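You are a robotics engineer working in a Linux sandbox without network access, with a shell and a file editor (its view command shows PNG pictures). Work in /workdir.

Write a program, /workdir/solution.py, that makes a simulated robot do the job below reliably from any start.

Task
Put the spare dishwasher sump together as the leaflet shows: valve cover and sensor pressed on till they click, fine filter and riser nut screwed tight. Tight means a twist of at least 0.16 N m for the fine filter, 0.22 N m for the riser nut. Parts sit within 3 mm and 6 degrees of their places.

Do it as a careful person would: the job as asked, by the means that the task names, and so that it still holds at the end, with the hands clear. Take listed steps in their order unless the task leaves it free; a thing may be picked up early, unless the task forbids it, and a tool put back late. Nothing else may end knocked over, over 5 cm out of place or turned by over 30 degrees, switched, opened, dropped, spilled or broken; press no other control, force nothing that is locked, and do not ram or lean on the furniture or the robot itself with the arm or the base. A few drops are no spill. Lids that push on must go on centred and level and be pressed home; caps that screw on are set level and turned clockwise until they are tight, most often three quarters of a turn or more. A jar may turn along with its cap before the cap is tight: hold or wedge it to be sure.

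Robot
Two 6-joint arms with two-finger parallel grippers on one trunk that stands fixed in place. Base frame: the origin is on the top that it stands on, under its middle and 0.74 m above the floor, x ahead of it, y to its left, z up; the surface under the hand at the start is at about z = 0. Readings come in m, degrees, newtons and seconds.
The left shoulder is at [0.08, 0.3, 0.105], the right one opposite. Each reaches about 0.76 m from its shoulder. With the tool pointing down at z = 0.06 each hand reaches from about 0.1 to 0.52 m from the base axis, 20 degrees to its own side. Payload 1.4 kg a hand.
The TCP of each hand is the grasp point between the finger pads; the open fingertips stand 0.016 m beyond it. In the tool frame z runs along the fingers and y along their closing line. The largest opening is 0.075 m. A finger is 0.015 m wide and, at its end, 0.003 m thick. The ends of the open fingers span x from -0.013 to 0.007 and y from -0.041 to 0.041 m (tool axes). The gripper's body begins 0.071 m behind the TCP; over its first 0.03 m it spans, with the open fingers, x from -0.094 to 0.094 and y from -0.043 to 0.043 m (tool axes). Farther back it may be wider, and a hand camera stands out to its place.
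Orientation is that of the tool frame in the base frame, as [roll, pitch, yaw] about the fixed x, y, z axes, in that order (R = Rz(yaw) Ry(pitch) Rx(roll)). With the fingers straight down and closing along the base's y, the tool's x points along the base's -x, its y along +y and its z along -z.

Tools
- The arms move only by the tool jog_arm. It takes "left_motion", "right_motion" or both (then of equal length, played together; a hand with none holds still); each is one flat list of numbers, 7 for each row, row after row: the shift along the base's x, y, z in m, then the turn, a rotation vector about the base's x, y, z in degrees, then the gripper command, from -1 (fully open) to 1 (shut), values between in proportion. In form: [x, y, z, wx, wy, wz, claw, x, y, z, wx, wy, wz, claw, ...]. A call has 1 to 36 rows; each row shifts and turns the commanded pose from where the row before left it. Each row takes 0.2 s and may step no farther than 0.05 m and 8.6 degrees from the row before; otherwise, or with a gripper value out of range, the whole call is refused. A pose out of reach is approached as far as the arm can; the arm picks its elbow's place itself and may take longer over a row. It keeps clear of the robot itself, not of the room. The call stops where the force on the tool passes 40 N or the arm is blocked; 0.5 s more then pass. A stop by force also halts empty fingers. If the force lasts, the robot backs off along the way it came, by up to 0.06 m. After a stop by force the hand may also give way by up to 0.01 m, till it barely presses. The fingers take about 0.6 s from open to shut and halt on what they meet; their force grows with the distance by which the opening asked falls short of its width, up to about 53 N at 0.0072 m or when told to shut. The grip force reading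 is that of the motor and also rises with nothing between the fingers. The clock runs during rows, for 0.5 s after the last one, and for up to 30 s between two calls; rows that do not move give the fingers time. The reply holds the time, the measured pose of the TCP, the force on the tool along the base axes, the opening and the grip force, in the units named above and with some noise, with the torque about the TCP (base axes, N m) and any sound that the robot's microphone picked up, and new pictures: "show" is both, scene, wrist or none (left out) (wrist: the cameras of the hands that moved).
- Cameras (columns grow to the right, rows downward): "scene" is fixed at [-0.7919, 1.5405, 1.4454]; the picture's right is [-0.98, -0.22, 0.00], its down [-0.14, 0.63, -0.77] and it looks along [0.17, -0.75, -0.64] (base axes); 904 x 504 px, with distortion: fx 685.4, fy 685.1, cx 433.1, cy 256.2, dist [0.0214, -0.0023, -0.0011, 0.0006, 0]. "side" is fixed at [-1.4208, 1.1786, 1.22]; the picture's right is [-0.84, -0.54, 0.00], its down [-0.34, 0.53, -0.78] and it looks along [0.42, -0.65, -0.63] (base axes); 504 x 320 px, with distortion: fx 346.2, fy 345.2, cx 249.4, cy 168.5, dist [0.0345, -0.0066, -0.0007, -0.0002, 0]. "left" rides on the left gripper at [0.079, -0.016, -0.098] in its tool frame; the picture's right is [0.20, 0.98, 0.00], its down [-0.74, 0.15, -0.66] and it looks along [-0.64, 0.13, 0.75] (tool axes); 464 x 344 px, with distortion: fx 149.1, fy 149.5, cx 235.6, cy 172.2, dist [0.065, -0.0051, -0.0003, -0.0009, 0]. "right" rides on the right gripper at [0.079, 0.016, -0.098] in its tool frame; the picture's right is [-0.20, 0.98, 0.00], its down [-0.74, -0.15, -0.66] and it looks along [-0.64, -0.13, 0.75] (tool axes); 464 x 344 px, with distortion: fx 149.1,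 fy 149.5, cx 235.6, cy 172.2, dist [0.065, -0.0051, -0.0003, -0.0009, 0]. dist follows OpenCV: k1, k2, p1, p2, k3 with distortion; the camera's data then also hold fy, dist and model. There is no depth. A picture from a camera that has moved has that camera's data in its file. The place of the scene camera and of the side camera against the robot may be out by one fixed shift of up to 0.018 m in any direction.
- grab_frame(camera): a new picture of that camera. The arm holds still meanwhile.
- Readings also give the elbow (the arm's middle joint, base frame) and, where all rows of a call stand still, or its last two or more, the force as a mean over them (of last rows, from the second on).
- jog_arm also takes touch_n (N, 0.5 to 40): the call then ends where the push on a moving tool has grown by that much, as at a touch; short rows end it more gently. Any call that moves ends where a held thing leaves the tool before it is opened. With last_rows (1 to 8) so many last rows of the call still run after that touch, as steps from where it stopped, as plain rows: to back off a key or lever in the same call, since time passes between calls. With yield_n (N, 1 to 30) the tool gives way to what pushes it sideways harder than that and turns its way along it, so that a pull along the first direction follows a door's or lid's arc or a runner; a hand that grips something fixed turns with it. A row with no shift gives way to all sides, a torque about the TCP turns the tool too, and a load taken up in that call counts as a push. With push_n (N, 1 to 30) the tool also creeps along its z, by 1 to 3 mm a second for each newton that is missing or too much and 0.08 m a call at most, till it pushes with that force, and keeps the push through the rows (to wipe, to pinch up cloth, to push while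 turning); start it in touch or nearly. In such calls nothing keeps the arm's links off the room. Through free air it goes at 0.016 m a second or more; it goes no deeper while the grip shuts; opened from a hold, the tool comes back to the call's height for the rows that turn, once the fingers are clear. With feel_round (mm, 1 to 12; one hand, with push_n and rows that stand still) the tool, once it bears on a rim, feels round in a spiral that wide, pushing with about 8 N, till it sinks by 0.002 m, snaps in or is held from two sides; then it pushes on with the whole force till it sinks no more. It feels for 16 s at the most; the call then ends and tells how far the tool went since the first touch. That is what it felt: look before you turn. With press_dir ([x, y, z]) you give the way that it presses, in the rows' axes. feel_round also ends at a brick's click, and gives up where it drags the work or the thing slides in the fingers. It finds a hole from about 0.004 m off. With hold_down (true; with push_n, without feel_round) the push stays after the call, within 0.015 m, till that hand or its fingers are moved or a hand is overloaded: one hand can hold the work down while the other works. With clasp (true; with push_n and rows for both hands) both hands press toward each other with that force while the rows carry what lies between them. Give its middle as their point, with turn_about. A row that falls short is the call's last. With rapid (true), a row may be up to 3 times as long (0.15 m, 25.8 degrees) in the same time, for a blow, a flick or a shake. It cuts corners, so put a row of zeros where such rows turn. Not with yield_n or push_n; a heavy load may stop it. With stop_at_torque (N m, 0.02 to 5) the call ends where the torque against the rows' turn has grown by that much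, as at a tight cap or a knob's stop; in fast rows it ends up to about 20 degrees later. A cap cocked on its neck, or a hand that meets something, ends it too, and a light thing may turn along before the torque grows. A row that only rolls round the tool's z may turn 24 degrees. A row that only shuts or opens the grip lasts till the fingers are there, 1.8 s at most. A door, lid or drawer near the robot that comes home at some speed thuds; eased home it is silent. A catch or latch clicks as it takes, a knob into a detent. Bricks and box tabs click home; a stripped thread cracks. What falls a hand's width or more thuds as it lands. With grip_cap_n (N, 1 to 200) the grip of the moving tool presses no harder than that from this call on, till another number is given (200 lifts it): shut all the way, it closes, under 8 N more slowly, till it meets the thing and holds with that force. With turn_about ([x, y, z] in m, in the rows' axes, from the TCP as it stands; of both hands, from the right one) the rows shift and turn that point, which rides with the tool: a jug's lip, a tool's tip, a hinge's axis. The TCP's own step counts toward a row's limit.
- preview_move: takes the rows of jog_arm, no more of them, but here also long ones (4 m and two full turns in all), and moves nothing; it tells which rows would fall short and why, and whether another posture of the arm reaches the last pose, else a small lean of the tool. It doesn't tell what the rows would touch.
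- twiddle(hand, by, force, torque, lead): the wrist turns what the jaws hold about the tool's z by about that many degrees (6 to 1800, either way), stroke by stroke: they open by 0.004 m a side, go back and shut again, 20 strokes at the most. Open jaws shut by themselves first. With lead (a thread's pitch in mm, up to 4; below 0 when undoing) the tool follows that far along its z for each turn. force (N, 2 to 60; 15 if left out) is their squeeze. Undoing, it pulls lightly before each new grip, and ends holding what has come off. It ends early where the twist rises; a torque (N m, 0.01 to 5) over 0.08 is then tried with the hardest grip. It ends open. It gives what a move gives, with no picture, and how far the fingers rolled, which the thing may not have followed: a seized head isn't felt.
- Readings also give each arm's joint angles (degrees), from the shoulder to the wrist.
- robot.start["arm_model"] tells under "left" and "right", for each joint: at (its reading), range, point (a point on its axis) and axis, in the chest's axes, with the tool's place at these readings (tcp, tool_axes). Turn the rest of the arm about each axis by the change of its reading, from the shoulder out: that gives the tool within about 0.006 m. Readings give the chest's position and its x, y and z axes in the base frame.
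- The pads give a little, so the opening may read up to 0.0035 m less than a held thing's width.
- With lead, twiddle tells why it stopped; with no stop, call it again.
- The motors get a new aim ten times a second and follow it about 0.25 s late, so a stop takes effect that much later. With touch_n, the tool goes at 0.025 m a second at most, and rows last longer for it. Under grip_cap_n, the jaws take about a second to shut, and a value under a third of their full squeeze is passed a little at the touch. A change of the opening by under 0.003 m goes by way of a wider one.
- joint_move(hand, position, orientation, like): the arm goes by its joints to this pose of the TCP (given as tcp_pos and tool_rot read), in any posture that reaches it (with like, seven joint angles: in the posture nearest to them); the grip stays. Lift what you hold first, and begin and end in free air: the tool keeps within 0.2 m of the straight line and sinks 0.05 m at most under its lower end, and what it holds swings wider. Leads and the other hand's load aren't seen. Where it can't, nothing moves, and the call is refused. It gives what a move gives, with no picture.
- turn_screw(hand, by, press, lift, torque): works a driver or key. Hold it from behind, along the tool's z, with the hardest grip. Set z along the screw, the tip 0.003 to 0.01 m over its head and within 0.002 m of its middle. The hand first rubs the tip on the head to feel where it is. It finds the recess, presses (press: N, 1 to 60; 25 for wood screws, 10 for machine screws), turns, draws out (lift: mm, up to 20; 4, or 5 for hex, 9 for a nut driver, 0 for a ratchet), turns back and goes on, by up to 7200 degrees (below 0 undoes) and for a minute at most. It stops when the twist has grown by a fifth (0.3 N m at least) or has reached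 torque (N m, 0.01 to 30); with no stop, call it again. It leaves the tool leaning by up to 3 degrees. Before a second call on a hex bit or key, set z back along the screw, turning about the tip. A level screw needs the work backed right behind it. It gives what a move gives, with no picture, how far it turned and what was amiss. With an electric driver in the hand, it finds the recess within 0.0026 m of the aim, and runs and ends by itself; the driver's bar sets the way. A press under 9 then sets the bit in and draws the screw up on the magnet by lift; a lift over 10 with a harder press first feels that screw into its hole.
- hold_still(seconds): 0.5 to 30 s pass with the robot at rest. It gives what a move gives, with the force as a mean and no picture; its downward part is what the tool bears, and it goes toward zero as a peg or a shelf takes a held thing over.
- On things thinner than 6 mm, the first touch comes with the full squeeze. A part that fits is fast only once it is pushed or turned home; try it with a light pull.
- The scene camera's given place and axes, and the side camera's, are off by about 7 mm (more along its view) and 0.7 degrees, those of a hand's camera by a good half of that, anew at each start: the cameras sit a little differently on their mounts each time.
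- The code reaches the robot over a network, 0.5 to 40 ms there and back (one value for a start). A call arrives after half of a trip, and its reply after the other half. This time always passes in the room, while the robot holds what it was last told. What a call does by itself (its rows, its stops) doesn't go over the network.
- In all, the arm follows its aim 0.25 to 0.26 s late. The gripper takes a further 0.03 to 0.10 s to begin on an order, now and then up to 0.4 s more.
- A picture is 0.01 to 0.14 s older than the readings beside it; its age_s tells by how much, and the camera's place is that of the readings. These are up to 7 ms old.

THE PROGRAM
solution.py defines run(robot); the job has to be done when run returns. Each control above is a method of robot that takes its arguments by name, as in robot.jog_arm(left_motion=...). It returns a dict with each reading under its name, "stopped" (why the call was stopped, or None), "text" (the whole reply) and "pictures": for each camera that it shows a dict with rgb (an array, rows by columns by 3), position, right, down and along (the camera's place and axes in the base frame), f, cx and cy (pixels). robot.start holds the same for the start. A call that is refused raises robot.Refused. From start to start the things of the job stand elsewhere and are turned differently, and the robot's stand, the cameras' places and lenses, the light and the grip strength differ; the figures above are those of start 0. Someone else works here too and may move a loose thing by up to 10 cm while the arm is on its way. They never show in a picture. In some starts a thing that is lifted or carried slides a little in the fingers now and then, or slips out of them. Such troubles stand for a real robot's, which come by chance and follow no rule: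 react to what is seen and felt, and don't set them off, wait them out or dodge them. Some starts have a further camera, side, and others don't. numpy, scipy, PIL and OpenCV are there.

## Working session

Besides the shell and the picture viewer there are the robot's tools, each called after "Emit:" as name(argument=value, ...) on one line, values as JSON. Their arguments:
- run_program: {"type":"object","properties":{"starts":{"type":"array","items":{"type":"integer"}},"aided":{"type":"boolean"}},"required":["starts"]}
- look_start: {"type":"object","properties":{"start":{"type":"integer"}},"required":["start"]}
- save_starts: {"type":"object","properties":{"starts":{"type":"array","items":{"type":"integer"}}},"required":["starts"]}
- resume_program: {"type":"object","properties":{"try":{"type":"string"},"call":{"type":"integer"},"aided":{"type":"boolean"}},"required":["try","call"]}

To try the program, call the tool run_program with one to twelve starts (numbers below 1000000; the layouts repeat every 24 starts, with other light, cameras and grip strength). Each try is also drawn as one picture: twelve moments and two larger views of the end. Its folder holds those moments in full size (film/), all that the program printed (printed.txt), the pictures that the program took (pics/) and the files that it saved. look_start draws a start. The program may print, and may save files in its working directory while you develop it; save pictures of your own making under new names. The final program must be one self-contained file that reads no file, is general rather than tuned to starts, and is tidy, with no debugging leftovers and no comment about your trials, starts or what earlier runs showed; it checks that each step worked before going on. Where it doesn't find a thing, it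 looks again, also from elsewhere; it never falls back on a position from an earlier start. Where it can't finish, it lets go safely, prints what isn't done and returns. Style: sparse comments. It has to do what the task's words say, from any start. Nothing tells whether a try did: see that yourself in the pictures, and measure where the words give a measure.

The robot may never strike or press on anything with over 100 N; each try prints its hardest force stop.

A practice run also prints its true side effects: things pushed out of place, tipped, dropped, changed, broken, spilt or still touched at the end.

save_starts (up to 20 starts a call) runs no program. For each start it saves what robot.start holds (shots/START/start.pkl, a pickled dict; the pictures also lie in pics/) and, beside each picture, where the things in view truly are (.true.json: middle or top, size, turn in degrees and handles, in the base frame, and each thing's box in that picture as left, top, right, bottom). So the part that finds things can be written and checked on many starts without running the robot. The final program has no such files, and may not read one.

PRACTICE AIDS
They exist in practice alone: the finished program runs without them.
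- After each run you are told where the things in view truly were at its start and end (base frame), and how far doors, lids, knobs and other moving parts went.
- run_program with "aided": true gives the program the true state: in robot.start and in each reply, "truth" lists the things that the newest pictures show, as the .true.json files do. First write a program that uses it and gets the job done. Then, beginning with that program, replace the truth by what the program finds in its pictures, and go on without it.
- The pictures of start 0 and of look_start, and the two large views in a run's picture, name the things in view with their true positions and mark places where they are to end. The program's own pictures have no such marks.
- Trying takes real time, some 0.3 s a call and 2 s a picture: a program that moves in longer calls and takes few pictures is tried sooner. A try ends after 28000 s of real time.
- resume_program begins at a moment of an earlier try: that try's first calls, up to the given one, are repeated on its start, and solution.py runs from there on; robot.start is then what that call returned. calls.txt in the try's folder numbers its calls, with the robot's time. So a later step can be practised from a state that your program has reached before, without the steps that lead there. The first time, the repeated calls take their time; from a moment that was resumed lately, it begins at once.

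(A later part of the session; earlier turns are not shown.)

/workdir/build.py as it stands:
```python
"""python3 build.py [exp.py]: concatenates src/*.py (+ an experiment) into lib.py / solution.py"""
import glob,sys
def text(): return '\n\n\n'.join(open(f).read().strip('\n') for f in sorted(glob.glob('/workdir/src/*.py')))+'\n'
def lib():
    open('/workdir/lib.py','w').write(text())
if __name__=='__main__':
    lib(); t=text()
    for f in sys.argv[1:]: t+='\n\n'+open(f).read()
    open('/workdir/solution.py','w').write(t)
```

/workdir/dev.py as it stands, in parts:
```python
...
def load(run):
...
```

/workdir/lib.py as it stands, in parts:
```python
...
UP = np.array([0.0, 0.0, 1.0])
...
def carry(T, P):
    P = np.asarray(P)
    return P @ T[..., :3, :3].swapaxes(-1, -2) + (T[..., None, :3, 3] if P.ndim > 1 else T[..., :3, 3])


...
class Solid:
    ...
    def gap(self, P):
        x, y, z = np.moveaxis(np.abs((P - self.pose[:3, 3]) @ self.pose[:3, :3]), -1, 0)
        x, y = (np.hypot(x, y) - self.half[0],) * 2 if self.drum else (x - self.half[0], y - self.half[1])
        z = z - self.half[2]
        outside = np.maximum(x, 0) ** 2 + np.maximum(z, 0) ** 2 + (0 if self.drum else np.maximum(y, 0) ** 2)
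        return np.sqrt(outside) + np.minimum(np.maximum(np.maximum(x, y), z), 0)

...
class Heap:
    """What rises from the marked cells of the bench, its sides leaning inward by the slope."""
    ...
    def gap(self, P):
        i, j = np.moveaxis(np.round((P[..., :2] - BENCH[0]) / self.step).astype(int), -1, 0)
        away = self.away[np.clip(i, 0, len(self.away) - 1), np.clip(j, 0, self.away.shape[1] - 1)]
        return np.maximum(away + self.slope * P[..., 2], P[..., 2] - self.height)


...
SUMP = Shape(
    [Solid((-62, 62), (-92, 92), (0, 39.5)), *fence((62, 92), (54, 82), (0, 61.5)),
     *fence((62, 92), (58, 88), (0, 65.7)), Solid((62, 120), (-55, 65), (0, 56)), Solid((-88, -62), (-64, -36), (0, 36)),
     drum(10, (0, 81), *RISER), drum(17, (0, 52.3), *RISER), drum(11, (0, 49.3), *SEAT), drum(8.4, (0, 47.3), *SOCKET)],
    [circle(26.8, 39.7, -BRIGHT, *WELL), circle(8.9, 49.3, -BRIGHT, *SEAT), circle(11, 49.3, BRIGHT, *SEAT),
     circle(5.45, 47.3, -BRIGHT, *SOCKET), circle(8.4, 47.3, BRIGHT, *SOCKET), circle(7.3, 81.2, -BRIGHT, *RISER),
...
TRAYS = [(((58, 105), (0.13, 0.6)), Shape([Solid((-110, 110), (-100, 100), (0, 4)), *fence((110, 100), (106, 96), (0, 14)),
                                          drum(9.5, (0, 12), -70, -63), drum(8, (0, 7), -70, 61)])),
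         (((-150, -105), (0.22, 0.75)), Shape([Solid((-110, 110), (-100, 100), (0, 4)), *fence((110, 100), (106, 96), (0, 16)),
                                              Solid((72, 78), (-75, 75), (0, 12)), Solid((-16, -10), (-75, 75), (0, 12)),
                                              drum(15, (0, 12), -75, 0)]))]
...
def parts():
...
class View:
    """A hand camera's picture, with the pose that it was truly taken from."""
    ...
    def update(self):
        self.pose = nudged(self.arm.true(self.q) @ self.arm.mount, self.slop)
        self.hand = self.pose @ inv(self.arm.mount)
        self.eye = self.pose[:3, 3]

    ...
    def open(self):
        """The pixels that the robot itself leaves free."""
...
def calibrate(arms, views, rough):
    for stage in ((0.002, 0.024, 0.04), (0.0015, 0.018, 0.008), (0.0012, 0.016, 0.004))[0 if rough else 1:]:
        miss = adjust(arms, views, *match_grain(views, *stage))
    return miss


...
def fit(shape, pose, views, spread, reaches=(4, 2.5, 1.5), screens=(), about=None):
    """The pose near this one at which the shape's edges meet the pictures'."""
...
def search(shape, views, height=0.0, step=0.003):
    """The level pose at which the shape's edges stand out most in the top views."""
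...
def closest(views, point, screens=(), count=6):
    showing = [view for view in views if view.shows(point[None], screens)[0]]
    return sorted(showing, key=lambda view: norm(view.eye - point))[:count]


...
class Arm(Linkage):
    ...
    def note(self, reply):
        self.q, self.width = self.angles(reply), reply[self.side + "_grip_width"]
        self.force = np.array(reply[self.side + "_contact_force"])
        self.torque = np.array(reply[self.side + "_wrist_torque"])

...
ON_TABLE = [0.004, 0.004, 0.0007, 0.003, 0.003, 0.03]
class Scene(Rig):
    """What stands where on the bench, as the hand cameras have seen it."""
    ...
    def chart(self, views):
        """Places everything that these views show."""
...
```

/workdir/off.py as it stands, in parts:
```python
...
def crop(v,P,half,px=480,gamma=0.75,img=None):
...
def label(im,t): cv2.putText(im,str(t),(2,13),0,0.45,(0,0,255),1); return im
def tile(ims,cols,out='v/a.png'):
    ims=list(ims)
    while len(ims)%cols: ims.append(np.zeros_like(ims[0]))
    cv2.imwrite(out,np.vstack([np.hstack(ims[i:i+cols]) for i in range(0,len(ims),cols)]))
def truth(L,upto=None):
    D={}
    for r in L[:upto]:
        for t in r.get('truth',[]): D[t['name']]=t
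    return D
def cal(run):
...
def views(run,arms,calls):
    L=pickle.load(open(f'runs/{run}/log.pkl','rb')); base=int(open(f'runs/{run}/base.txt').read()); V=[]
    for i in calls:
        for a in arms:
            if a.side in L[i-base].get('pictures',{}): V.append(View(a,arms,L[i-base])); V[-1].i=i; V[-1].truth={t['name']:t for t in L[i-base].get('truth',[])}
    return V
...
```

Emit:
run_program(starts=[25,35,36,37,39,40,42,43,44,45,46,47], aided=true)

```text
start 25: the program ran to its end; ended at 101 s after 48 calls; force stops 0; side effects: none; picture: runs/026_start25/film.png
truly, at the start (base frame, m): spare sump unit middle [0.262, 0.201, 0.041], turned -87.0 degrees; riser seal middle [0.159, 0.431, 0.016], turned -87.0 degrees; sieve plate middle [0.266, 0.436, 0.026], turned -87.0 degrees; coarse strainer middle [0.095, 0.103, 0.025], turned -132.0 degrees; valve cover middle [0.074, -0.159, 0.008], turned -21.0 degrees; fine filter middle [0.403, -0.168, 0.034], turned -110.0 degrees; riser nut middle [0.216, -0.067, 0.013], turned -144.0 degrees; red tea towel middle [0.315, -0.288, 0.021], its own corners [[0.189, -0.292, 0.001], [0.281, -0.338, 0.001], [0.454, -0.237, 0.001], [0.345, -0.334, 0.023]], 19% lying open; sump leaflet middle [0.55, 0.191, 0.133], turned -90.0 degrees; beige parts tray middle [0.266, -0.044, 0.007], turned -90.0 degrees; blue parts tray middle [0.236, 0.435, 0.008], turned -87.0 degrees; green glass cloth middle [0.268, 0.682, 0.022], its own corners [[0.322, 0.734, 0.007], [0.283, 0.636, 0.001], [0.331, 0.653, 0.032], [0.203, 0.808, 0.001]], 25% lying open
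truly, at the end (base frame, m): spare sump unit middle [0.262, 0.201, 0.041], turned -87.0 degrees; valve ball middle [0.178, -0.099, 0.012], turned -173.0 degrees; riser seal middle [0.159, 0.431, 0.016], turned -87.0 degrees; sieve plate middle [0.266, 0.436, 0.026], turned -87.0 degrees; coarse strainer middle [0.095, 0.103, 0.025], turned -132.0 degrees; valve cover middle [0.074, -0.159, 0.008], turned -21.0 degrees; fine filter middle [0.403, -0.168, 0.034], turned -110.0 degrees; riser nut middle [0.216, -0.067, 0.013], turned -144.0 degrees; red tea towel middle [0.315, -0.288, 0.021], its own corners [[0.189, -0.292, 0.001], [0.281, -0.338, 0.001], [0.454, -0.237, 0.001], [0.345, -0.334, 0.023]], 19% lying open; beige parts tray middle [0.266, -0.044, 0.007], turned -90.0 degrees; blue parts tray middle [0.236, 0.435, 0.008], turned -87.0 degrees; sump leaflet middle [0.55, 0.191, 0.133], turned -90.0 degrees; spare spray arm middle [0.145, 0.191, -0.286], turned -90.0 degrees
missing ['coarse strainer']

start 35: the program ran to its end; ended at 117 s after 48 calls; force stops 0; side effects: none; picture: runs/026_start35/film.png
truly, at the start (base frame, m): spare sump unit middle [0.352, 0.191, 0.041], turned -90.0 degrees; valve ball middle [0.219, -0.14, 0.008], turned -30.0 degrees; riser seal middle [0.259, 0.426, 0.016], turned -90.0 degrees; sieve plate middle [0.327, 0.513, 0.025], turned -110.0 degrees; coarse strainer middle [0.124, -0.097, 0.025], turned 142.0 degrees; valve cover middle [0.339, -0.179, 0.008], turned -78.0 degrees; water sensor middle [0.381, 0.0, 0.014], turned -165.0 degrees; fine filter middle [0.13, 0.118, 0.034], turned -135.0 degrees; riser nut middle [0.463, -0.198, 0.009], turned 119.0 degrees; red tea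 towel middle [0.386, -0.288, 0.021], its own corners [[0.26, -0.292, 0.001], [0.351, -0.338, 0.001], [0.525, -0.237, 0.001], [0.416, -0.334, 0.023]], 19% lying open; blue parts tray middle [0.337, 0.426, 0.008], turned -90.0 degrees; beige parts tray middle [0.337, -0.044, 0.007], turned -78.0 degrees; sump leaflet middle [0.626, 0.193, 0.133], turned -91.0 degrees; green glass cloth middle [0.339, 0.682, 0.022], its own corners [[0.393, 0.734, 0.007], [0.354, 0.636, 0.001], [0.402, 0.653, 0.032], [0.273, 0.808, 0.001]], 25% lying open
truly, at the end (base frame, m): spare sump unit middle [0.352, 0.191, 0.041], turned -90.0 degrees; valve ball middle [0.219, -0.14, 0.008], turned -30.0 degrees; riser seal middle [0.259, 0.426, 0.016], turned -90.0 degrees; sieve plate middle [0.327, 0.513, 0.025], turned -110.0 degrees; coarse strainer middle [0.124, -0.097, 0.025], turned 142.0 degrees; valve cover middle [0.339, -0.179, 0.008], turned -78.0 degrees; fine filter middle [0.13, 0.118, 0.034], turned -135.0 degrees; riser nut middle [0.463, -0.198, 0.009], turned 119.0 degrees; blue parts tray middle [0.337, 0.426, 0.008], turned -90.0 degrees; red tea towel middle [0.386, -0.288, 0.021], its own corners [[0.26, -0.292, 0.001], [0.351, -0.338, 0.001], [0.525, -0.237, 0.001], [0.416, -0.334, 0.023]], 19% lying open; green glass cloth middle [0.339, 0.682, 0.022], its own corners [[0.393, 0.734, 0.007], [0.354, 0.636, 0.001], [0.402, 0.653, 0.032], [0.273, 0.808, 0.001]], 25% lying open; beige parts tray middle [0.337, -0.044, 0.007], turned -78.0 degrees
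missing []

start 36: the program ran to its end; ended at 103 s after 48 calls; force stops 0; side effects: none; picture: runs/026_start36/film.png
truly, at the start (base frame, m): spare sump unit middle [0.352, 0.191, 0.041], turned -90.0 degrees; valve ball middle [0.206, -0.159, 0.008], turned -119.0 degrees; riser seal middle [0.255, 0.433, 0.016], turned -90.0 degrees; sieve plate middle [0.363, 0.522, 0.025], turned -53.0 degrees; coarse strainer middle [0.47, -0.116, 0.025], turned 103.0 degrees; valve cover middle [0.102, -0.108, 0.008], turned -38.0 degrees; water sensor middle [0.173, 0.11, 0.01], turned -79.0 degrees; fine filter middle [0.409, -0.045, 0.038], turned -36.0 degrees; riser nut middle [0.207, -0.067, 0.009], turned 146.0 degrees; red tea towel middle [0.386, -0.288, 0.021], its own corners [[0.26, -0.292, 0.001], [0.351, -0.338, 0.001], [0.525, -0.237, 0.001], [0.416, -0.334, 0.023]], 19% lying open; blue parts tray middle [0.333, 0.432, 0.008], turned -90.0 degrees; beige parts tray middle [0.337, -0.044, 0.007], turned -90.0 degrees; sump leaflet middle [0.621, 0.191, 0.133], turned -90.0 degrees; linen box middle [0.346, 0.191, -0.137], turned 0.0 degrees; green glass cloth middle [0.338, 0.686, 0.022], its own corners [[0.394, 0.733, 0.002], [0.353, 0.636, 0.001], [0.401, 0.651, 0.034], [0.276, 0.819, 0.001]], 26% lying open; drain pump motor middle [0.396, 0.191, -0.271], turned -90.0 degrees
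truly, at the end (base frame, m): spare sump unit middle [0.352, 0.191, 0.041], turned -90.0 degrees; valve ball middle [0.206, -0.159, 0.008], turned -119.0 degrees; riser seal middle [0.255, 0.433, 0.016], turned -90.0 degrees; sieve plate middle [0.363, 0.522, 0.025], turned -53.0 degrees; coarse strainer middle [0.47, -0.116, 0.025], turned 103.0 degrees; valve cover middle [0.102, -0.108, 0.008], turned -38.0 degrees; water sensor middle [0.173, 0.11, 0.01], turned -79.0 degrees; fine filter middle [0.409, -0.045, 0.038], turned -36.0 degrees; riser nut middle [0.207, -0.067, 0.009], turned 146.0 degrees; beige parts tray middle [0.337, -0.044, 0.007], turned -90.0 degrees; red tea towel middle [0.386, -0.288, 0.021], its own corners [[0.26, -0.292, 0.001], [0.351, -0.338, 0.001], [0.525, -0.237, 0.001], [0.416, -0.334, 0.023]], 19% lying open; linen box middle [0.346, 0.191, -0.137], turned 0.0 degrees; blue parts tray middle [0.333, 0.432, 0.008], turned -90.0 degrees
missing []

start 37: the program ran to its end; ended at 99 s after 48 calls; force stops 0; side effects: none; picture: runs/026_start37/film.png
truly, at the start (base frame, m): spare sump unit middle [0.315, 0.167, 0.041], turned -87.0 degrees; riser seal middle [0.21, 0.397, 0.016], turned -87.0 degrees; sieve plate middle [0.318, 0.402, 0.026], turned -87.0 degrees; coarse strainer middle [0.344, -0.231, 0.025], turned 144.0 degrees; valve cover middle [0.067, 0.168, 0.008], turned -67.0 degrees; fine filter middle [0.363, -0.027, 0.038], turned -90.0 degrees; riser nut middle [0.434, -0.08, 0.009], turned -116.0 degrees; red tea towel middle [0.351, -0.324, 0.021], its own corners [[0.224, -0.328, 0.001], [0.316, -0.373, 0.001], [0.481, -0.265, 0.001], [0.381, -0.372, 0.021]], 19% lying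 open; blue parts tray middle [0.288, 0.4, 0.008], turned -87.0 degrees; beige parts tray middle [0.301, -0.079, 0.007], turned -90.0 degrees; sump leaflet middle [0.586, 0.156, 0.133], turned -90.0 degrees; green glass cloth middle [0.303, 0.647, 0.022], its own corners [[0.358, 0.699, 0.007], [0.318, 0.6, 0.001], [0.367, 0.617, 0.032], [0.238, 0.773, 0.001]], 25% lying open; drain pump motor middle [0.361, 0.156, -0.271], turned -90.0 degrees; spares tray middle [0.361, 0.316, -0.306], turned -90.0 degrees; beige narrow tray middle [0.311, -0.184, -0.305], turned -90.0 degrees; spray disc middle [0.241, -0.184, -0.302], turned -90.0 degrees
truly, at the end (base frame, m): spare sump unit middle [0.315, 0.167, 0.041], turned -87.0 degrees; riser seal middle [0.21, 0.397, 0.016], turned -87.0 degrees; sieve plate middle [0.318, 0.402, 0.026], turned -87.0 degrees; coarse strainer middle [0.344, -0.231, 0.025], turned 144.0 degrees; valve cover middle [0.067, 0.168, 0.008], turned -67.0 degrees; fine filter middle [0.363, -0.027, 0.038], turned -90.0 degrees; blue parts tray middle [0.288, 0.4, 0.008], turned -87.0 degrees; red tea towel middle [0.351, -0.324, 0.021], its own corners [[0.224, -0.328, 0.001], [0.316, -0.373, 0.001], [0.481, -0.265, 0.001], [0.381, -0.372, 0.021]], 19% lying open; green glass cloth middle [0.303, 0.647, 0.022], its own corners [[0.358, 0.699, 0.007], [0.318, 0.6, 0.001], [0.367, 0.617, 0.032], [0.238, 0.773, 0.001]], 25% lying open; sump leaflet middle [0.586, 0.156, 0.133], turned -90.0 degrees; beige parts tray middle [0.301, -0.079, 0.007], turned -90.0 degrees; hub seal middle [0.276, 0.46, -0.298], turned -90.0 degrees; grey narrow tray middle [0.311, 0.496, -0.305], turned -90.0 degrees; spares tray middle [0.361, 0.316, -0.306], turned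 -90.0 degrees
missing []

start 39: the program ran to its end; ended at 103 s after 48 calls; force stops 0; side effects: none; picture: runs/026_start39/film.png
truly, at the start (base frame, m): spare sump unit middle [0.316, 0.156, 0.041], turned -90.0 degrees; valve ball middle [0.265, -0.229, 0.008], turned 123.0 degrees; riser seal middle [0.215, 0.39, 0.016], turned -88.0 degrees; sieve plate middle [0.391, 0.433, 0.025], turned -147.0 degrees; coarse strainer middle [0.375, -0.117, 0.029], turned -159.0 degrees; valve cover middle [0.44, -0.203, 0.008], turned 177.0 degrees; water sensor middle [0.052, -0.161, 0.01], turned 174.0 degrees; fine filter middle [0.329, -0.259, 0.034], turned 119.0 degrees; riser nut middle [0.085, -0.119, 0.009], turned 174.0 degrees; red tea towel middle [0.347, -0.332, 0.026], its own corners [[0.231, -0.325, 0.001], [0.315, -0.374, 0.001], [0.475, -0.269, 0.001], [0.42, -0.369, 0.002]], 17% lying open; blue parts tray middle [0.293, 0.392, 0.008], turned -88.0 degrees; beige parts tray middle [0.301, -0.079, 0.007], turned -90.0 degrees; sump leaflet middle [0.586, 0.156, 0.133], turned -90.0 degrees; green glass cloth middle [0.303, 0.647, 0.022], its own corners [[0.358, 0.699, 0.007], [0.318, 0.6, 0.001], [0.367, 0.617, 0.032], [0.238, 0.773, 0.001]], 25% lying open; beige narrow tray middle [0.311, -0.184, -0.305], turned -90.0 degrees
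truly, at the end (base frame, m): spare sump unit middle [0.316, 0.156, 0.041], turned -90.0 degrees; valve ball middle [0.265, -0.229, 0.008], turned 123.0 degrees; riser seal middle [0.215, 0.39, 0.016], turned -88.0 degrees; sieve plate middle [0.391, 0.433, 0.025], turned -147.0 degrees; coarse strainer middle [0.375, -0.117, 0.029], turned -159.0 degrees; valve cover middle [0.44, -0.203, 0.008], turned 177.0 degrees; water sensor middle [0.052, -0.161, 0.01], turned 174.0 degrees; fine filter middle [0.329, -0.259, 0.034], turned 119.0 degrees; riser nut middle [0.085, -0.119, 0.009], turned 174.0 degrees; blue parts tray middle [0.293, 0.392, 0.008], turned -88.0 degrees; red tea towel middle [0.347, -0.332, 0.026], its own corners [[0.231, -0.325, 0.001], [0.315, -0.374, 0.001], [0.475, -0.269, 0.001], [0.42, -0.369, 0.002]], 17% lying open; green glass cloth middle [0.303, 0.647, 0.022], its own corners [[0.358, 0.699, 0.007], [0.318, 0.6, 0.001], [0.367, 0.617, 0.032], [0.238, 0.773, 0.001]], 25% lying open; beige parts tray middle [0.301, -0.079, 0.007], turned -90.0 degrees
missing []

start 40: the program ran to its end; ended at 103 s after 48 calls; force stops 0; side effects: none; picture: runs/026_start40/film.png
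truly, at the start (base frame, m): spare sump unit middle [0.352, 0.191, 0.041], turned -90.0 degrees; riser seal middle [0.259, 0.426, 0.016], turned -90.0 degrees; sieve plate middle [0.367, 0.426, 0.026], turned -90.0 degrees; coarse strainer middle [0.305, -0.192, 0.025], turned -73.0 degrees; valve cover middle [0.47, -0.048, 0.008], turned 141.0 degrees; water sensor middle [0.251, -0.122, 0.012], turned -88.0 degrees; fine filter middle [0.333, -0.104, 0.038], turned 34.0 degrees; riser nut middle [0.131, 0.046, 0.009], turned -41.0 degrees; red tea towel middle [0.386, -0.288, 0.021], its own corners [[0.26, -0.292, 0.001], [0.351, -0.338, 0.001], [0.525, -0.237, 0.001], [0.416, -0.334, 0.023]], 19% lying open; blue parts tray middle [0.337, 0.426, 0.008], turned -90.0 degrees; beige parts tray middle [0.339, -0.062, 0.007], turned -90.0 degrees; sump leaflet middle [0.621, 0.191, 0.133], turned -90.0 degrees; green glass cloth middle [0.339, 0.682, 0.022], its own corners [[0.393, 0.734, 0.007], [0.354, 0.636, 0.001], [0.402, 0.653, 0.032], [0.273, 0.808, 0.001]], 25% lying open; spares tray middle [0.396, 0.351, -0.306], turned -90.0 degrees; beige narrow tray middle [0.346, -0.149, -0.305], turned -90.0 degrees; spray disc middle [0.276, -0.149, -0.302], turned -90.0 degrees
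truly, at the end (base frame, m): spare sump unit middle [0.352, 0.191, 0.041], turned -90.0 degrees; riser seal middle [0.259, 0.426, 0.016], turned -90.0 degrees; sieve plate middle [0.367, 0.426, 0.026], turned -90.0 degrees; coarse strainer middle [0.305, -0.192, 0.025], turned -73.0 degrees; valve cover middle [0.47, -0.048, 0.008], turned 141.0 degrees; water sensor middle [0.251, -0.122, 0.012], turned -88.0 degrees; fine filter middle [0.333, -0.104, 0.038], turned 34.0 degrees; riser nut middle [0.131, 0.046, 0.009], turned -41.0 degrees; blue parts tray middle [0.337, 0.426, 0.008], turned -90.0 degrees; red tea towel middle [0.386, -0.288, 0.021], its own corners [[0.26, -0.292, 0.001], [0.351, -0.338, 0.001], [0.525, -0.237, 0.001], [0.416, -0.334, 0.023]], 19% lying open; green glass cloth middle [0.339, 0.682, 0.022], its own corners [[0.393, 0.734, 0.007], [0.354, 0.636, 0.001], [0.402, 0.653, 0.032], [0.273, 0.808, 0.001]], 25% lying open; beige parts tray middle [0.339, -0.062, 0.007], turned -90.0 degrees; hub nut middle [0.238, 0.493, -0.3], turned -90.0 degrees; bearing bush middle [0.241, 0.569, -0.303], turned -90.0 degrees
missing []

start 42: the program ran to its end; ended at 81 s after 34 calls; force stops 0; side effects: none; picture: runs/026_start42/film.png
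truly, at the start (base frame, m): spare sump unit middle [0.31, 0.151, 0.041], turned -86.0 degrees; riser seal middle [0.203, 0.39, 0.016], turned -88.0 degrees; sieve plate middle [0.279, 0.486, 0.024], turned 45.0 degrees; coarse strainer middle [0.386, -0.154, 0.029], turned -104.0 degrees; valve cover middle [0.209, -0.146, 0.013], turned 67.0 degrees; fine filter middle [0.363, -0.027, 0.038], turned -90.0 degrees; riser nut middle [0.261, -0.233, 0.009], turned -48.0 degrees; red tea towel middle [0.35, -0.323, 0.021], its own corners [[0.225, -0.327, 0.001], [0.316, -0.373, 0.001], [0.49, -0.273, 0.001], [0.38, -0.37, 0.023]], 19% lying open; blue parts tray middle [0.281, 0.393, 0.008], turned -88.0 degrees; beige parts tray middle [0.301, -0.079, 0.007], turned -90.0 degrees; sump leaflet middle [0.586, 0.156, 0.133], turned -90.0 degrees; green glass cloth middle [0.303, 0.647, 0.022], its own corners [[0.358, 0.699, 0.006], [0.318, 0.6, 0.001], [0.367, 0.618, 0.032], [0.236, 0.772, 0.001]], 25% lying open; beige narrow tray middle [0.311, -0.184, -0.305], turned -90.0 degrees
truly, at the end (base frame, m): spare sump unit middle [0.31, 0.151, 0.041], turned -86.0 degrees; valve ball middle [0.278, -0.156, 0.012], turned -74.0 degrees; riser seal middle [0.203, 0.39, 0.016], turned -88.0 degrees; sieve plate middle [0.279, 0.486, 0.024], turned 45.0 degrees; coarse strainer middle [0.386, -0.154, 0.029], turned -104.0 degrees; valve cover middle [0.209, -0.146, 0.013], turned 67.0 degrees; water sensor middle [0.102, -0.049, 0.01], turned 44.0 degrees; fine filter middle [0.363, -0.027, 0.038], turned -90.0 degrees; riser nut middle [0.261, -0.233, 0.009], turned -48.0 degrees; beige parts tray middle [0.301, -0.079, 0.007], turned -90.0 degrees; red tea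 towel middle [0.35, -0.323, 0.021], its own corners [[0.225, -0.327, 0.001], [0.316, -0.373, 0.001], [0.49, -0.273, 0.001], [0.38, -0.37, 0.023]], 19% lying open
missing []

start 43: the program ran to its end; ended at 105 s after 48 calls; force stops 0; side effects: none; picture: runs/026_start43/film.png
truly, at the start (base frame, m): spare sump unit middle [0.341, 0.198, 0.041], turned -91.0 degrees; riser seal middle [0.254, 0.435, 0.016], turned -91.0 degrees; sieve plate middle [0.362, 0.433, 0.026], turned -91.0 degrees; coarse strainer middle [0.392, -0.176, 0.025], turned -102.0 degrees; valve cover middle [0.13, -0.072, 0.008], turned -118.0 degrees; water sensor middle [0.383, -0.028, 0.014], turned 1.0 degrees; fine filter middle [0.289, -0.036, 0.038], turned 85.0 degrees; riser nut middle [0.199, 0.083, 0.009], turned 119.0 degrees; red tea towel middle [0.386, -0.288, 0.021], its own corners [[0.26, -0.292, 0.001], [0.351, -0.338, 0.001], [0.525, -0.237, 0.001], [0.416, -0.334, 0.023]], 19% lying open; blue parts tray middle [0.332, 0.434, 0.008], turned -91.0 degrees; beige parts tray middle [0.337, -0.044, 0.007], turned -90.0 degrees; sump leaflet middle [0.621, 0.191, 0.133], turned -90.0 degrees; green glass cloth middle [0.339, 0.682, 0.022], its own corners [[0.393, 0.734, 0.007], [0.354, 0.636, 0.001], [0.402, 0.653, 0.032], [0.273, 0.808, 0.001]], 25% lying open
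truly, at the end (base frame, m): spare sump unit middle [0.341, 0.198, 0.041], turned -91.0 degrees; riser seal middle [0.254, 0.435, 0.016], turned -91.0 degrees; sieve plate middle [0.362, 0.433, 0.026], turned -91.0 degrees; coarse strainer middle [0.392, -0.176, 0.025], turned -102.0 degrees; valve cover middle [0.13, -0.072, 0.008], turned -118.0 degrees; water sensor middle [0.383, -0.028, 0.014], turned 1.0 degrees; fine filter middle [0.289, -0.036, 0.038], turned 85.0 degrees; riser nut middle [0.199, 0.083, 0.009], turned 119.0 degrees; blue parts tray middle [0.332, 0.434, 0.008], turned -91.0 degrees; red tea towel middle [0.386, -0.288, 0.021], its own corners [[0.26, -0.292, 0.001], [0.351, -0.338, 0.001], [0.525, -0.237, 0.001], [0.416, -0.334, 0.023]], 19% lying open; beige parts tray middle [0.337, -0.044, 0.007], turned -90.0 degrees; sump leaflet middle [0.621, 0.191, 0.133], turned -90.0 degrees
missing []

start 44: the program ran to its end; ended at 111 s after 48 calls; force stops 0; side effects: none; picture: runs/026_start44/film.png
truly, at the start (base frame, m): spare sump unit middle [0.32, 0.166, 0.041], turned -83.0 degrees; riser seal middle [0.198, 0.388, 0.016], turned -83.0 degrees; sieve plate middle [0.305, 0.401, 0.026], turned -83.0 degrees; coarse strainer middle [0.437, -0.197, 0.025], turned -169.0 degrees; valve cover middle [0.076, 0.062, 0.008], turned -45.0 degrees; water sensor middle [0.292, -0.149, 0.012], turned 0.0 degrees; fine filter middle [0.371, -0.078, 0.038], turned 132.0 degrees; riser nut middle [0.131, -0.061, 0.009], turned 147.0 degrees; red tea towel middle [0.35, -0.323, 0.021], its own corners [[0.225, -0.327, 0.001], [0.316, -0.373, 0.001], [0.49, -0.273, 0.001], [0.38, -0.37, 0.023]], 19% lying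 open; blue parts tray middle [0.275, 0.397, 0.008], turned -83.0 degrees; beige parts tray middle [0.301, -0.079, 0.007], turned -90.0 degrees; sump leaflet middle [0.586, 0.156, 0.133], turned -90.0 degrees; green glass cloth middle [0.303, 0.647, 0.022], its own corners [[0.358, 0.699, 0.007], [0.318, 0.6, 0.001], [0.367, 0.617, 0.032], [0.238, 0.773, 0.001]], 25% lying open; beige narrow tray middle [0.311, -0.184, -0.305], turned -90.0 degrees; spray disc middle [0.241, -0.184, -0.302], turned -90.0 degrees
truly, at the end (base frame, m): spare sump unit middle [0.32, 0.166, 0.041], turned -83.0 degrees; riser seal middle [0.198, 0.388, 0.016], turned -83.0 degrees; sieve plate middle [0.305, 0.401, 0.026], turned -83.0 degrees; coarse strainer middle [0.437, -0.197, 0.025], turned -169.0 degrees; valve cover middle [0.076, 0.062, 0.008], turned -45.0 degrees; fine filter middle [0.371, -0.078, 0.038], turned 132.0 degrees; riser nut middle [0.131, -0.061, 0.009], turned 147.0 degrees; blue parts tray middle [0.275, 0.397, 0.008], turned -83.0 degrees; red tea towel middle [0.35, -0.323, 0.021], its own corners [[0.225, -0.327, 0.001], [0.316, -0.373, 0.001], [0.49, -0.273, 0.001], [0.38, -0.37, 0.023]], 19% lying open; green glass cloth middle [0.303, 0.647, 0.022], its own corners [[0.358, 0.699, 0.007], [0.318, 0.6, 0.001], [0.367, 0.617, 0.032], [0.238, 0.773, 0.001]], 25% lying open; beige parts tray middle [0.301, -0.079, 0.007], turned -90.0 degrees; hub nut middle [0.203, 0.458, -0.3], turned -90.0 degrees; bearing bush middle [0.206, 0.534, -0.303], turned -90.0 degrees
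missing []

start 45: the program ran to its end; ended at 113 s after 48 calls; force stops 0; side effects: none; picture: runs/026_start45/film.png
truly, at the start (base frame, m): spare sump unit middle [0.329, 0.127, 0.041], turned -89.0 degrees; riser seal middle [0.244, 0.355, 0.016], turned -89.0 degrees; sieve plate middle [0.425, 0.41, 0.024], turned -19.0 degrees; coarse strainer middle [0.141, -0.018, 0.025], turned 111.0 degrees; valve cover middle [0.205, -0.126, 0.008], turned 147.0 degrees; water sensor middle [0.477, -0.095, 0.01], turned -6.0 degrees; fine filter middle [0.297, -0.252, 0.034], turned 5.0 degrees; riser nut middle [0.411, -0.182, 0.013], turned 32.0 degrees; red tea towel middle [0.386, -0.359, 0.021], its own corners [[0.26, -0.363, 0.001], [0.351, -0.409, 0.001], [0.525, -0.308, 0.001], [0.416, -0.405, 0.023]], 19% lying open; blue parts tray middle [0.322, 0.356, 0.008], turned -89.0 degrees; beige parts tray middle [0.337, -0.115, 0.007], turned -90.0 degrees; sump leaflet middle [0.621, 0.12, 0.133], turned -90.0 degrees; green glass cloth middle [0.339, 0.612, 0.022], its own corners [[0.393, 0.663, 0.007], [0.354, 0.565, 0.001], [0.402, 0.582, 0.032], [0.273, 0.737, 0.001]], 25% lying open; beige narrow tray middle [0.346, -0.22, -0.305], turned -90.0 degrees; spray disc middle [0.276, -0.22, -0.302], turned -90.0 degrees
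truly, at the end (base frame, m): spare sump unit middle [0.329, 0.127, 0.041], turned -89.0 degrees; riser seal middle [0.244, 0.355, 0.016], turned -89.0 degrees; sieve plate middle [0.425, 0.41, 0.024], turned -19.0 degrees; coarse strainer middle [0.141, -0.018, 0.025], turned 111.0 degrees; valve cover middle [0.205, -0.126, 0.008], turned 147.0 degrees; water sensor middle [0.477, -0.095, 0.01], turned -6.0 degrees; fine filter middle [0.297, -0.252, 0.034], turned 5.0 degrees; riser nut middle [0.411, -0.182, 0.013], turned 32.0 degrees; beige parts tray middle [0.337, -0.115, 0.007], turned -90.0 degrees; red tea towel middle [0.386, -0.359, 0.021], its own corners [[0.26, -0.363, 0.001], [0.351, -0.409, 0.001], [0.525, -0.308, 0.001], [0.416, -0.405, 0.023]], 19% lying open; blue parts tray middle [0.322, 0.356, 0.008], turned -89.0 degrees; sump leaflet middle [0.621, 0.12, 0.133], turned -90.0 degrees; spare spray arm middle [0.216, 0.12, -0.286], turned -90.0 degrees
missing []

start 46: the program ran to its end; ended at 106 s after 48 calls; force stops 0; side effects: none; picture: runs/026_start46/film.png
truly, at the start (base frame, m): spare sump unit middle [0.33, 0.189, 0.041], turned -84.0 degrees; riser seal middle [0.23, 0.424, 0.016], turned -88.0 degrees; sieve plate middle [0.355, 0.515, 0.025], turned -37.0 degrees; coarse strainer middle [0.116, 0.05, 0.025], turned 125.0 degrees; valve cover middle [0.333, -0.045, 0.012], turned -139.0 degrees; water sensor middle [0.456, -0.047, 0.01], turned -26.0 degrees; fine filter middle [0.448, -0.171, 0.034], turned 149.0 degrees; riser nut middle [0.313, -0.229, 0.009], turned 99.0 degrees; red tea towel middle [0.385, -0.287, 0.021], its own corners [[0.262, -0.291, 0.001], [0.351, -0.338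, 0.001], [0.52, -0.232, 0.001], [0.42, -0.334, 0.023]], 19% lying open; blue parts tray middle [0.308, 0.426, 0.008], turned -88.0 degrees; beige parts tray middle [0.335, -0.041, 0.007], turned -95.0 degrees; sump leaflet middle [0.621, 0.191, 0.133], turned -90.0 degrees; green glass cloth middle [0.339, 0.682, 0.022], its own corners [[0.393, 0.734, 0.007], [0.354, 0.636, 0.001], [0.402, 0.653, 0.032], [0.273, 0.808, 0.001]], 25% lying open; drain pump motor middle [0.396, 0.191, -0.271], turned -90.0 degrees; spares tray middle [0.396, 0.351, -0.306], turned -90.0 degrees; beige narrow tray middle [0.346, -0.149, -0.305], turned -90.0 degrees
truly, at the end (base frame, m): spare sump unit middle [0.33, 0.189, 0.041], turned -84.0 degrees; valve ball middle [0.131, -0.145, 0.008], turned 29.0 degrees; riser seal middle [0.23, 0.424, 0.016], turned -88.0 degrees; sieve plate middle [0.355, 0.515, 0.025], turned -37.0 degrees; coarse strainer middle [0.116, 0.05, 0.025], turned 125.0 degrees; valve cover middle [0.333, -0.045, 0.012], turned -139.0 degrees; water sensor middle [0.456, -0.047, 0.01], turned -26.0 degrees; fine filter middle [0.448, -0.171, 0.034], turned 149.0 degrees; riser nut middle [0.313, -0.229, 0.009], turned 99.0 degrees; beige parts tray middle [0.335, -0.041, 0.007], turned -95.0 degrees; red tea towel middle [0.385, -0.287, 0.021], its own corners [[0.262, -0.291, 0.001], [0.351, -0.338, 0.001], [0.52, -0.232, 0.001], [0.42, -0.334, 0.023]], 19% lying open; spray disc middle [0.276, -0.149, -0.302], turned -90.0 degrees
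missing []

start 47: the program ran to its end; ended at 103 s after 46 calls; force stops 0; side effects: none; picture: runs/026_start47/film.png
truly, at the start (base frame, m): spare sump unit middle [0.333, 0.198, 0.041], turned -91.0 degrees; valve ball middle [0.474, -0.07, 0.008], turned 32.0 degrees; riser seal middle [0.259, 0.426, 0.016], turned -90.0 degrees; sieve plate middle [0.426, 0.486, 0.025], turned -101.0 degrees; coarse strainer middle [0.288, -0.019, 0.029], turned -60.0 degrees; valve cover middle [0.141, 0.09, 0.008], turned 147.0 degrees; water sensor middle [0.414, -0.104, 0.014], turned -157.0 degrees; fine filter middle [0.109, -0.051, 0.034], turned -39.0 degrees; riser nut middle [0.206, -0.177, 0.009], turned 42.0 degrees; red tea towel middle [0.386, -0.288, 0.021], its own corners [[0.26, -0.292, 0.001], [0.351, -0.338, 0.001], [0.525, -0.237, 0.001], [0.416, -0.334, 0.023]], 19% lying open; blue parts tray middle [0.337, 0.426, 0.008], turned -90.0 degrees; beige parts tray middle [0.337, -0.044, 0.007], turned -90.0 degrees; sump leaflet middle [0.621, 0.191, 0.133], turned -90.0 degrees; green glass cloth middle [0.339, 0.682, 0.022], its own corners [[0.393, 0.734, 0.007], [0.354, 0.636, 0.001], [0.402, 0.653, 0.032], [0.273, 0.808, 0.001]], 25% lying open; spares tray middle [0.396, 0.351, -0.306], turned -90.0 degrees; beige narrow tray middle [0.346, -0.149, -0.305], turned -90.0 degrees
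truly, at the end (base frame, m): spare sump unit middle [0.333, 0.198, 0.041], turned -91.0 degrees; valve ball middle [0.474, -0.07, 0.008], turned 32.0 degrees; riser seal middle [0.259, 0.426, 0.016], turned -90.0 degrees; sieve plate middle [0.426, 0.486, 0.025], turned -101.0 degrees; coarse strainer middle [0.288, -0.019, 0.029], turned -60.0 degrees; valve cover middle [0.141, 0.09, 0.008], turned 147.0 degrees; water sensor middle [0.414, -0.104, 0.014], turned -157.0 degrees; fine filter middle [0.109, -0.051, 0.034], turned -39.0 degrees; riser nut middle [0.206, -0.177, 0.009], turned 42.0 degrees; beige parts tray middle [0.337, -0.044, 0.007], turned -90.0 degrees; red tea towel middle [0.386, -0.288, 0.021], its own corners [[0.26, -0.292, 0.001], [0.351, -0.338, 0.001], [0.525, -0.237, 0.001], [0.416, -0.334, 0.023]], 19% lying open; sump leaflet middle [0.621, 0.191, 0.133], turned -90.0 degrees; beige narrow tray middle [0.346, -0.149, -0.305], turned -90.0 degrees; spray disc middle [0.276, -0.149, -0.302], turned -90.0 degrees
missing []
```

```bash
cd /workdir; cat >> off.py <<'E'
SURVEYS=['008_start24','026_start25','008_start26','024_start27','025_start28','024_start29','008_start30','025_start31','025_start32','025_start33','025_start34','026_start35','026_start36','026_start37','008_start38','026_start39','026_start40','008_start41']+['026_start%d'%n for n in range(42,48)]
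def surv(run,cls=None):
    """the scene of a run's survey, calibrated, with sump roughly known; S.truth"""
    f=f'runs/{run}/surv.pkl'
    if not os.path.exists(f):
        L=pickle.load(open(f'runs/{run}/log.pkl','rb')); st=sorted(int(s.split('_')[-1][:-4]) for s in glob.glob(f'runs/{run}/state_*.pkl'))
        L=L[:st[0]+1] if st and not run.startswith('008') else L
        class R: start=L[0]
        S=Scene(R); S.views=[View(a,S.arms,r) for r in L for a in S.arms if a.side in r.get('pictures',{})]
        c=f'runs/{run}/cal.pkl'
        if not os.path.exists(c):
            calibrate(S.arms,S.views[:20],True); [v.update() for v in S.views]; calibrate(S.arms,S.views,False); pickle.dump(([a.errors for a in S.arms],[v.slop for v in S.views]),open(c,'wb'))
        E,sl=pickle.load(open(c,'rb'))
        for a,e in zip(S.arms,E): a.errors=e
        for v,s in zip(S.views,sl): v.slop=s; v.update()
        sump=fit(SUMP,search(SUMP,S.views[:20]),S.views[4:20],ON_TABLE).pose
        pickle.dump((L,E,sl,sump),open(f,'wb'))
    L,E,sl,sump=pickle.load(open(f,'rb'))
    class R: start=L[0]
    S=(cls or Job)(R); S.views=[]
    for a,e in zip(S.arms,E): a.errors=e; a.note(L[-1])
    for i,r in enumerate(L):
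        for a in S.arms:
            if a.side in r.get('pictures',{}): S.views.append(View(a,S.arms,r)); S.views[-1].i=i
    for v,s in zip(S.views,sl): v.slop=s; v.update()
    S.sump=sump; S.truth=truth(L); S.first={}
    for r in L[::-1]:
        for t in r.get('truth',[]): S.first[t['name']]=t
    return S
E
cat > t22.py <<'E'
from off import *
np.set_printoptions(precision=0)
runs=[SURVEYS[int(a)] for a in sys.argv[1:]] or SURVEYS
for run in runs:
    S=surv(run); t0=time.time(); S.chart(S.views); out=[]
    shift=np.array(S.truth['spare sump unit']['centre'])-carry(S.sump,[0.0155,0,0.041])
    for p in S.parts:
        t=S.truth.get(p.name); n=p.name.split()[1][:4]
        if t and norm(np.array(t['centre'])-S.first[p.name]['centre'])>0.005: n+='(moved)'
        if p.pose is None: out.append(n+':NONE'); continue
        if t is None: out.append(n+':?'); continue
        d=1000*(np.array(t['centre'])-p.middle-shift*[1,1,0]); bad=norm(d[:2])>9 or abs(d[2])>2.5 or abs(t.get('tilt',0)-p.tilt)>10 and n[:4]!='ball'
        if bad or 'moved' in n or t.get('tilt',0)>20 and n[:4]!='ball': out.append(f"{n}:{'BAD' if bad else ''}{d} tilt {p.tilt:.0f}/{t.get('tilt')}")
    print(int(run[-2:])%24,run,len(S.views),'%.0fs'%(time.time()-t0),'trays',[T is not None for T in S.trays.values()].count(True),*out,flush=True)
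    pickle.dump(([p.pose for p in S.parts],S.sump,list(S.trays.values()),[h.__dict__ for h in S.walls+S.cloths]),open(f'runs/{run}/chart.pkl','wb'))
E
export OMP_NUM_THREADS=1 OPENBLAS_NUM_THREADS=1; (python3 t22.py $(seq 0 11) > /tmp/a.txt 2>&1 & sleep 3; python3 t22.py $(seq 12 23) > /tmp/b.txt 2>&1; wait); cat /tmp/a.txt /tmp/b.txt | cut -c1-200
```

```text
0 008_start24 34 14s trays 2
1 026_start25 34 29s trays 2 filt:BAD[ -2.  -0. -32.] tilt 180/0 stra:NONE
2 008_start26 34 12s trays 2
3 024_start27 34 12s trays 2
4 025_start28 34 15s trays 2 sens:[-0. -1. -0.] tilt 92/90 filt:NONE
5 024_start29 34 15s trays 2 filt(moved):BAD[ 65. -10.   0.] tilt 0/0 stra:NONE
6 008_start30 34 12s trays 2
7 025_start31 34 11s trays 2
8 025_start32 33 16s trays 2 filt:NONE
9 025_start33 34 18s trays 2 sens:[-1.  1.  0.] tilt 180/180 stra(moved):NONE
10 025_start34 34 13s trays 2 filt(moved):[-5. -1.  0.] tilt 0/0
11 026_start35 34 13s trays 2
12 026_start36 34 14s trays 2
13 026_start37 34 18s trays 2
14 008_start38 34 12s trays 2 sens:[-5. -2. -0.] tilt 92/90
15 026_start39 34 12s trays 2
16 026_start40 34 13s trays 2 sens:[-1. -0. -0.] tilt 85/90
17 008_start41 34 13s trays 2 sens:BAD[-2.  0. -5.] tilt 180/0
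18 026_start42 27 11s trays 2
19 026_start43 34 16s trays 2
20 026_start44 34 19s trays 2 sens:[-0. -0. -0.] tilt 93/90 filt:BAD[ 399. -309.  -26.] tilt 88/0
21 026_start45 34 12s trays 2
22 026_start46 34 14s trays 2 cove:BAD[-2. -0. -0.] tilt 180/0
23 026_start47 33 13s trays 2
```

```bash
cd /workdir; cat >> off.py <<'E'
def charted(n,cls=None):
    run=SURVEYS[n]; S=surv(run,cls); P,S.sump,T,H=pickle.load(open(f'runs/{run}/chart.pkl','rb'))
    for p,x in zip(S.parts,P): p.pose=x
    S.trays={t:x for (p,t),x in zip(TRAYS,T)}
    def make(x): o=Heap.__new__(Heap); o.__dict__.update(x); return o
    S.walls,S.cloths=[make(H[0])],[make(H[1])]; S.shift=(np.array(S.truth['spare sump unit']['centre'])-carry(S.sump,[0.0155,0,0.041]))*[1,1,0]
    S.where=lambda p: np.array(S.truth[p.name]['centre'])-S.shift
    return S
E
cat > t23.py <<'E'
from off import *
ims=[]
for n,k in ((1,6),(1,7),(4,6),(5,7),(8,6),(20,6),(17,2),(22,3)):
    S=charted(n); p=S.parts[k]; P=S.where(p); V=closest(S.views,P+UP*p.shape.height/2,(),5)
    print(n,p.name,P,[round(norm(v.eye-P),2) for v in V],'wall gap',gap(S.walls,P[None]))
    ims+=[label(crop(v,P,0.07 if k>5 else 0.035,200)[0],f'{n} {v.i}') for v in V]+[np.zeros((200,200,3),np.uint8)]*(5-len(V))
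tile(ims,5)
E
python3 t23.py
```

```text
1 fine filter [ 0.4007 -0.1662  0.034 ] [np.float64(0.23), np.float64(0.25), np.float64(0.26), np.float64(0.26), np.float64(0.28)] wall gap [0.1152]
1 coarse strainer [0.0927 0.1048 0.025 ] [np.float64(0.2), np.float64(0.2), np.float64(0.21), np.float64(0.29), np.float64(0.32)] wall gap [0.36]
4 fine filter [ 0.2803 -0.0986  0.038 ] [np.float64(0.19), np.float64(0.21), np.float64(0.22), np.float64(0.23), np.float64(0.23)] wall gap [0.1925]
5 coarse strainer [0.0847 0.0409 0.025 ] [np.float64(0.2), np.float64(0.2), np.float64(0.26), np.float64(0.3), np.float64(0.36)] wall gap [0.392]
8 fine filter [ 0.3176 -0.1257  0.038 ] [np.float64(0.19), np.float64(0.2), np.float64(0.2), np.float64(0.24), np.float64(0.25)] wall gap [0.1742]
20 fine filter [ 0.3638 -0.0827  0.038 ] [np.float64(0.18), np.float64(0.2), np.float64(0.22), np.float64(0.23), np.float64(0.25)] wall gap [0.1175]
17 water sensor [ 0.3163 -0.3927  0.014 ] [np.float64(0.22), np.float64(0.24), np.float64(0.3), np.float64(0.3), np.float64(0.32)] wall gap [0.1822]
22 valve cover [ 0.3359 -0.048   0.012 ] [np.float64(0.22), np.float64(0.25), np.float64(0.28), np.float64(0.28), np.float64(0.29)] wall gap [0.3]
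```

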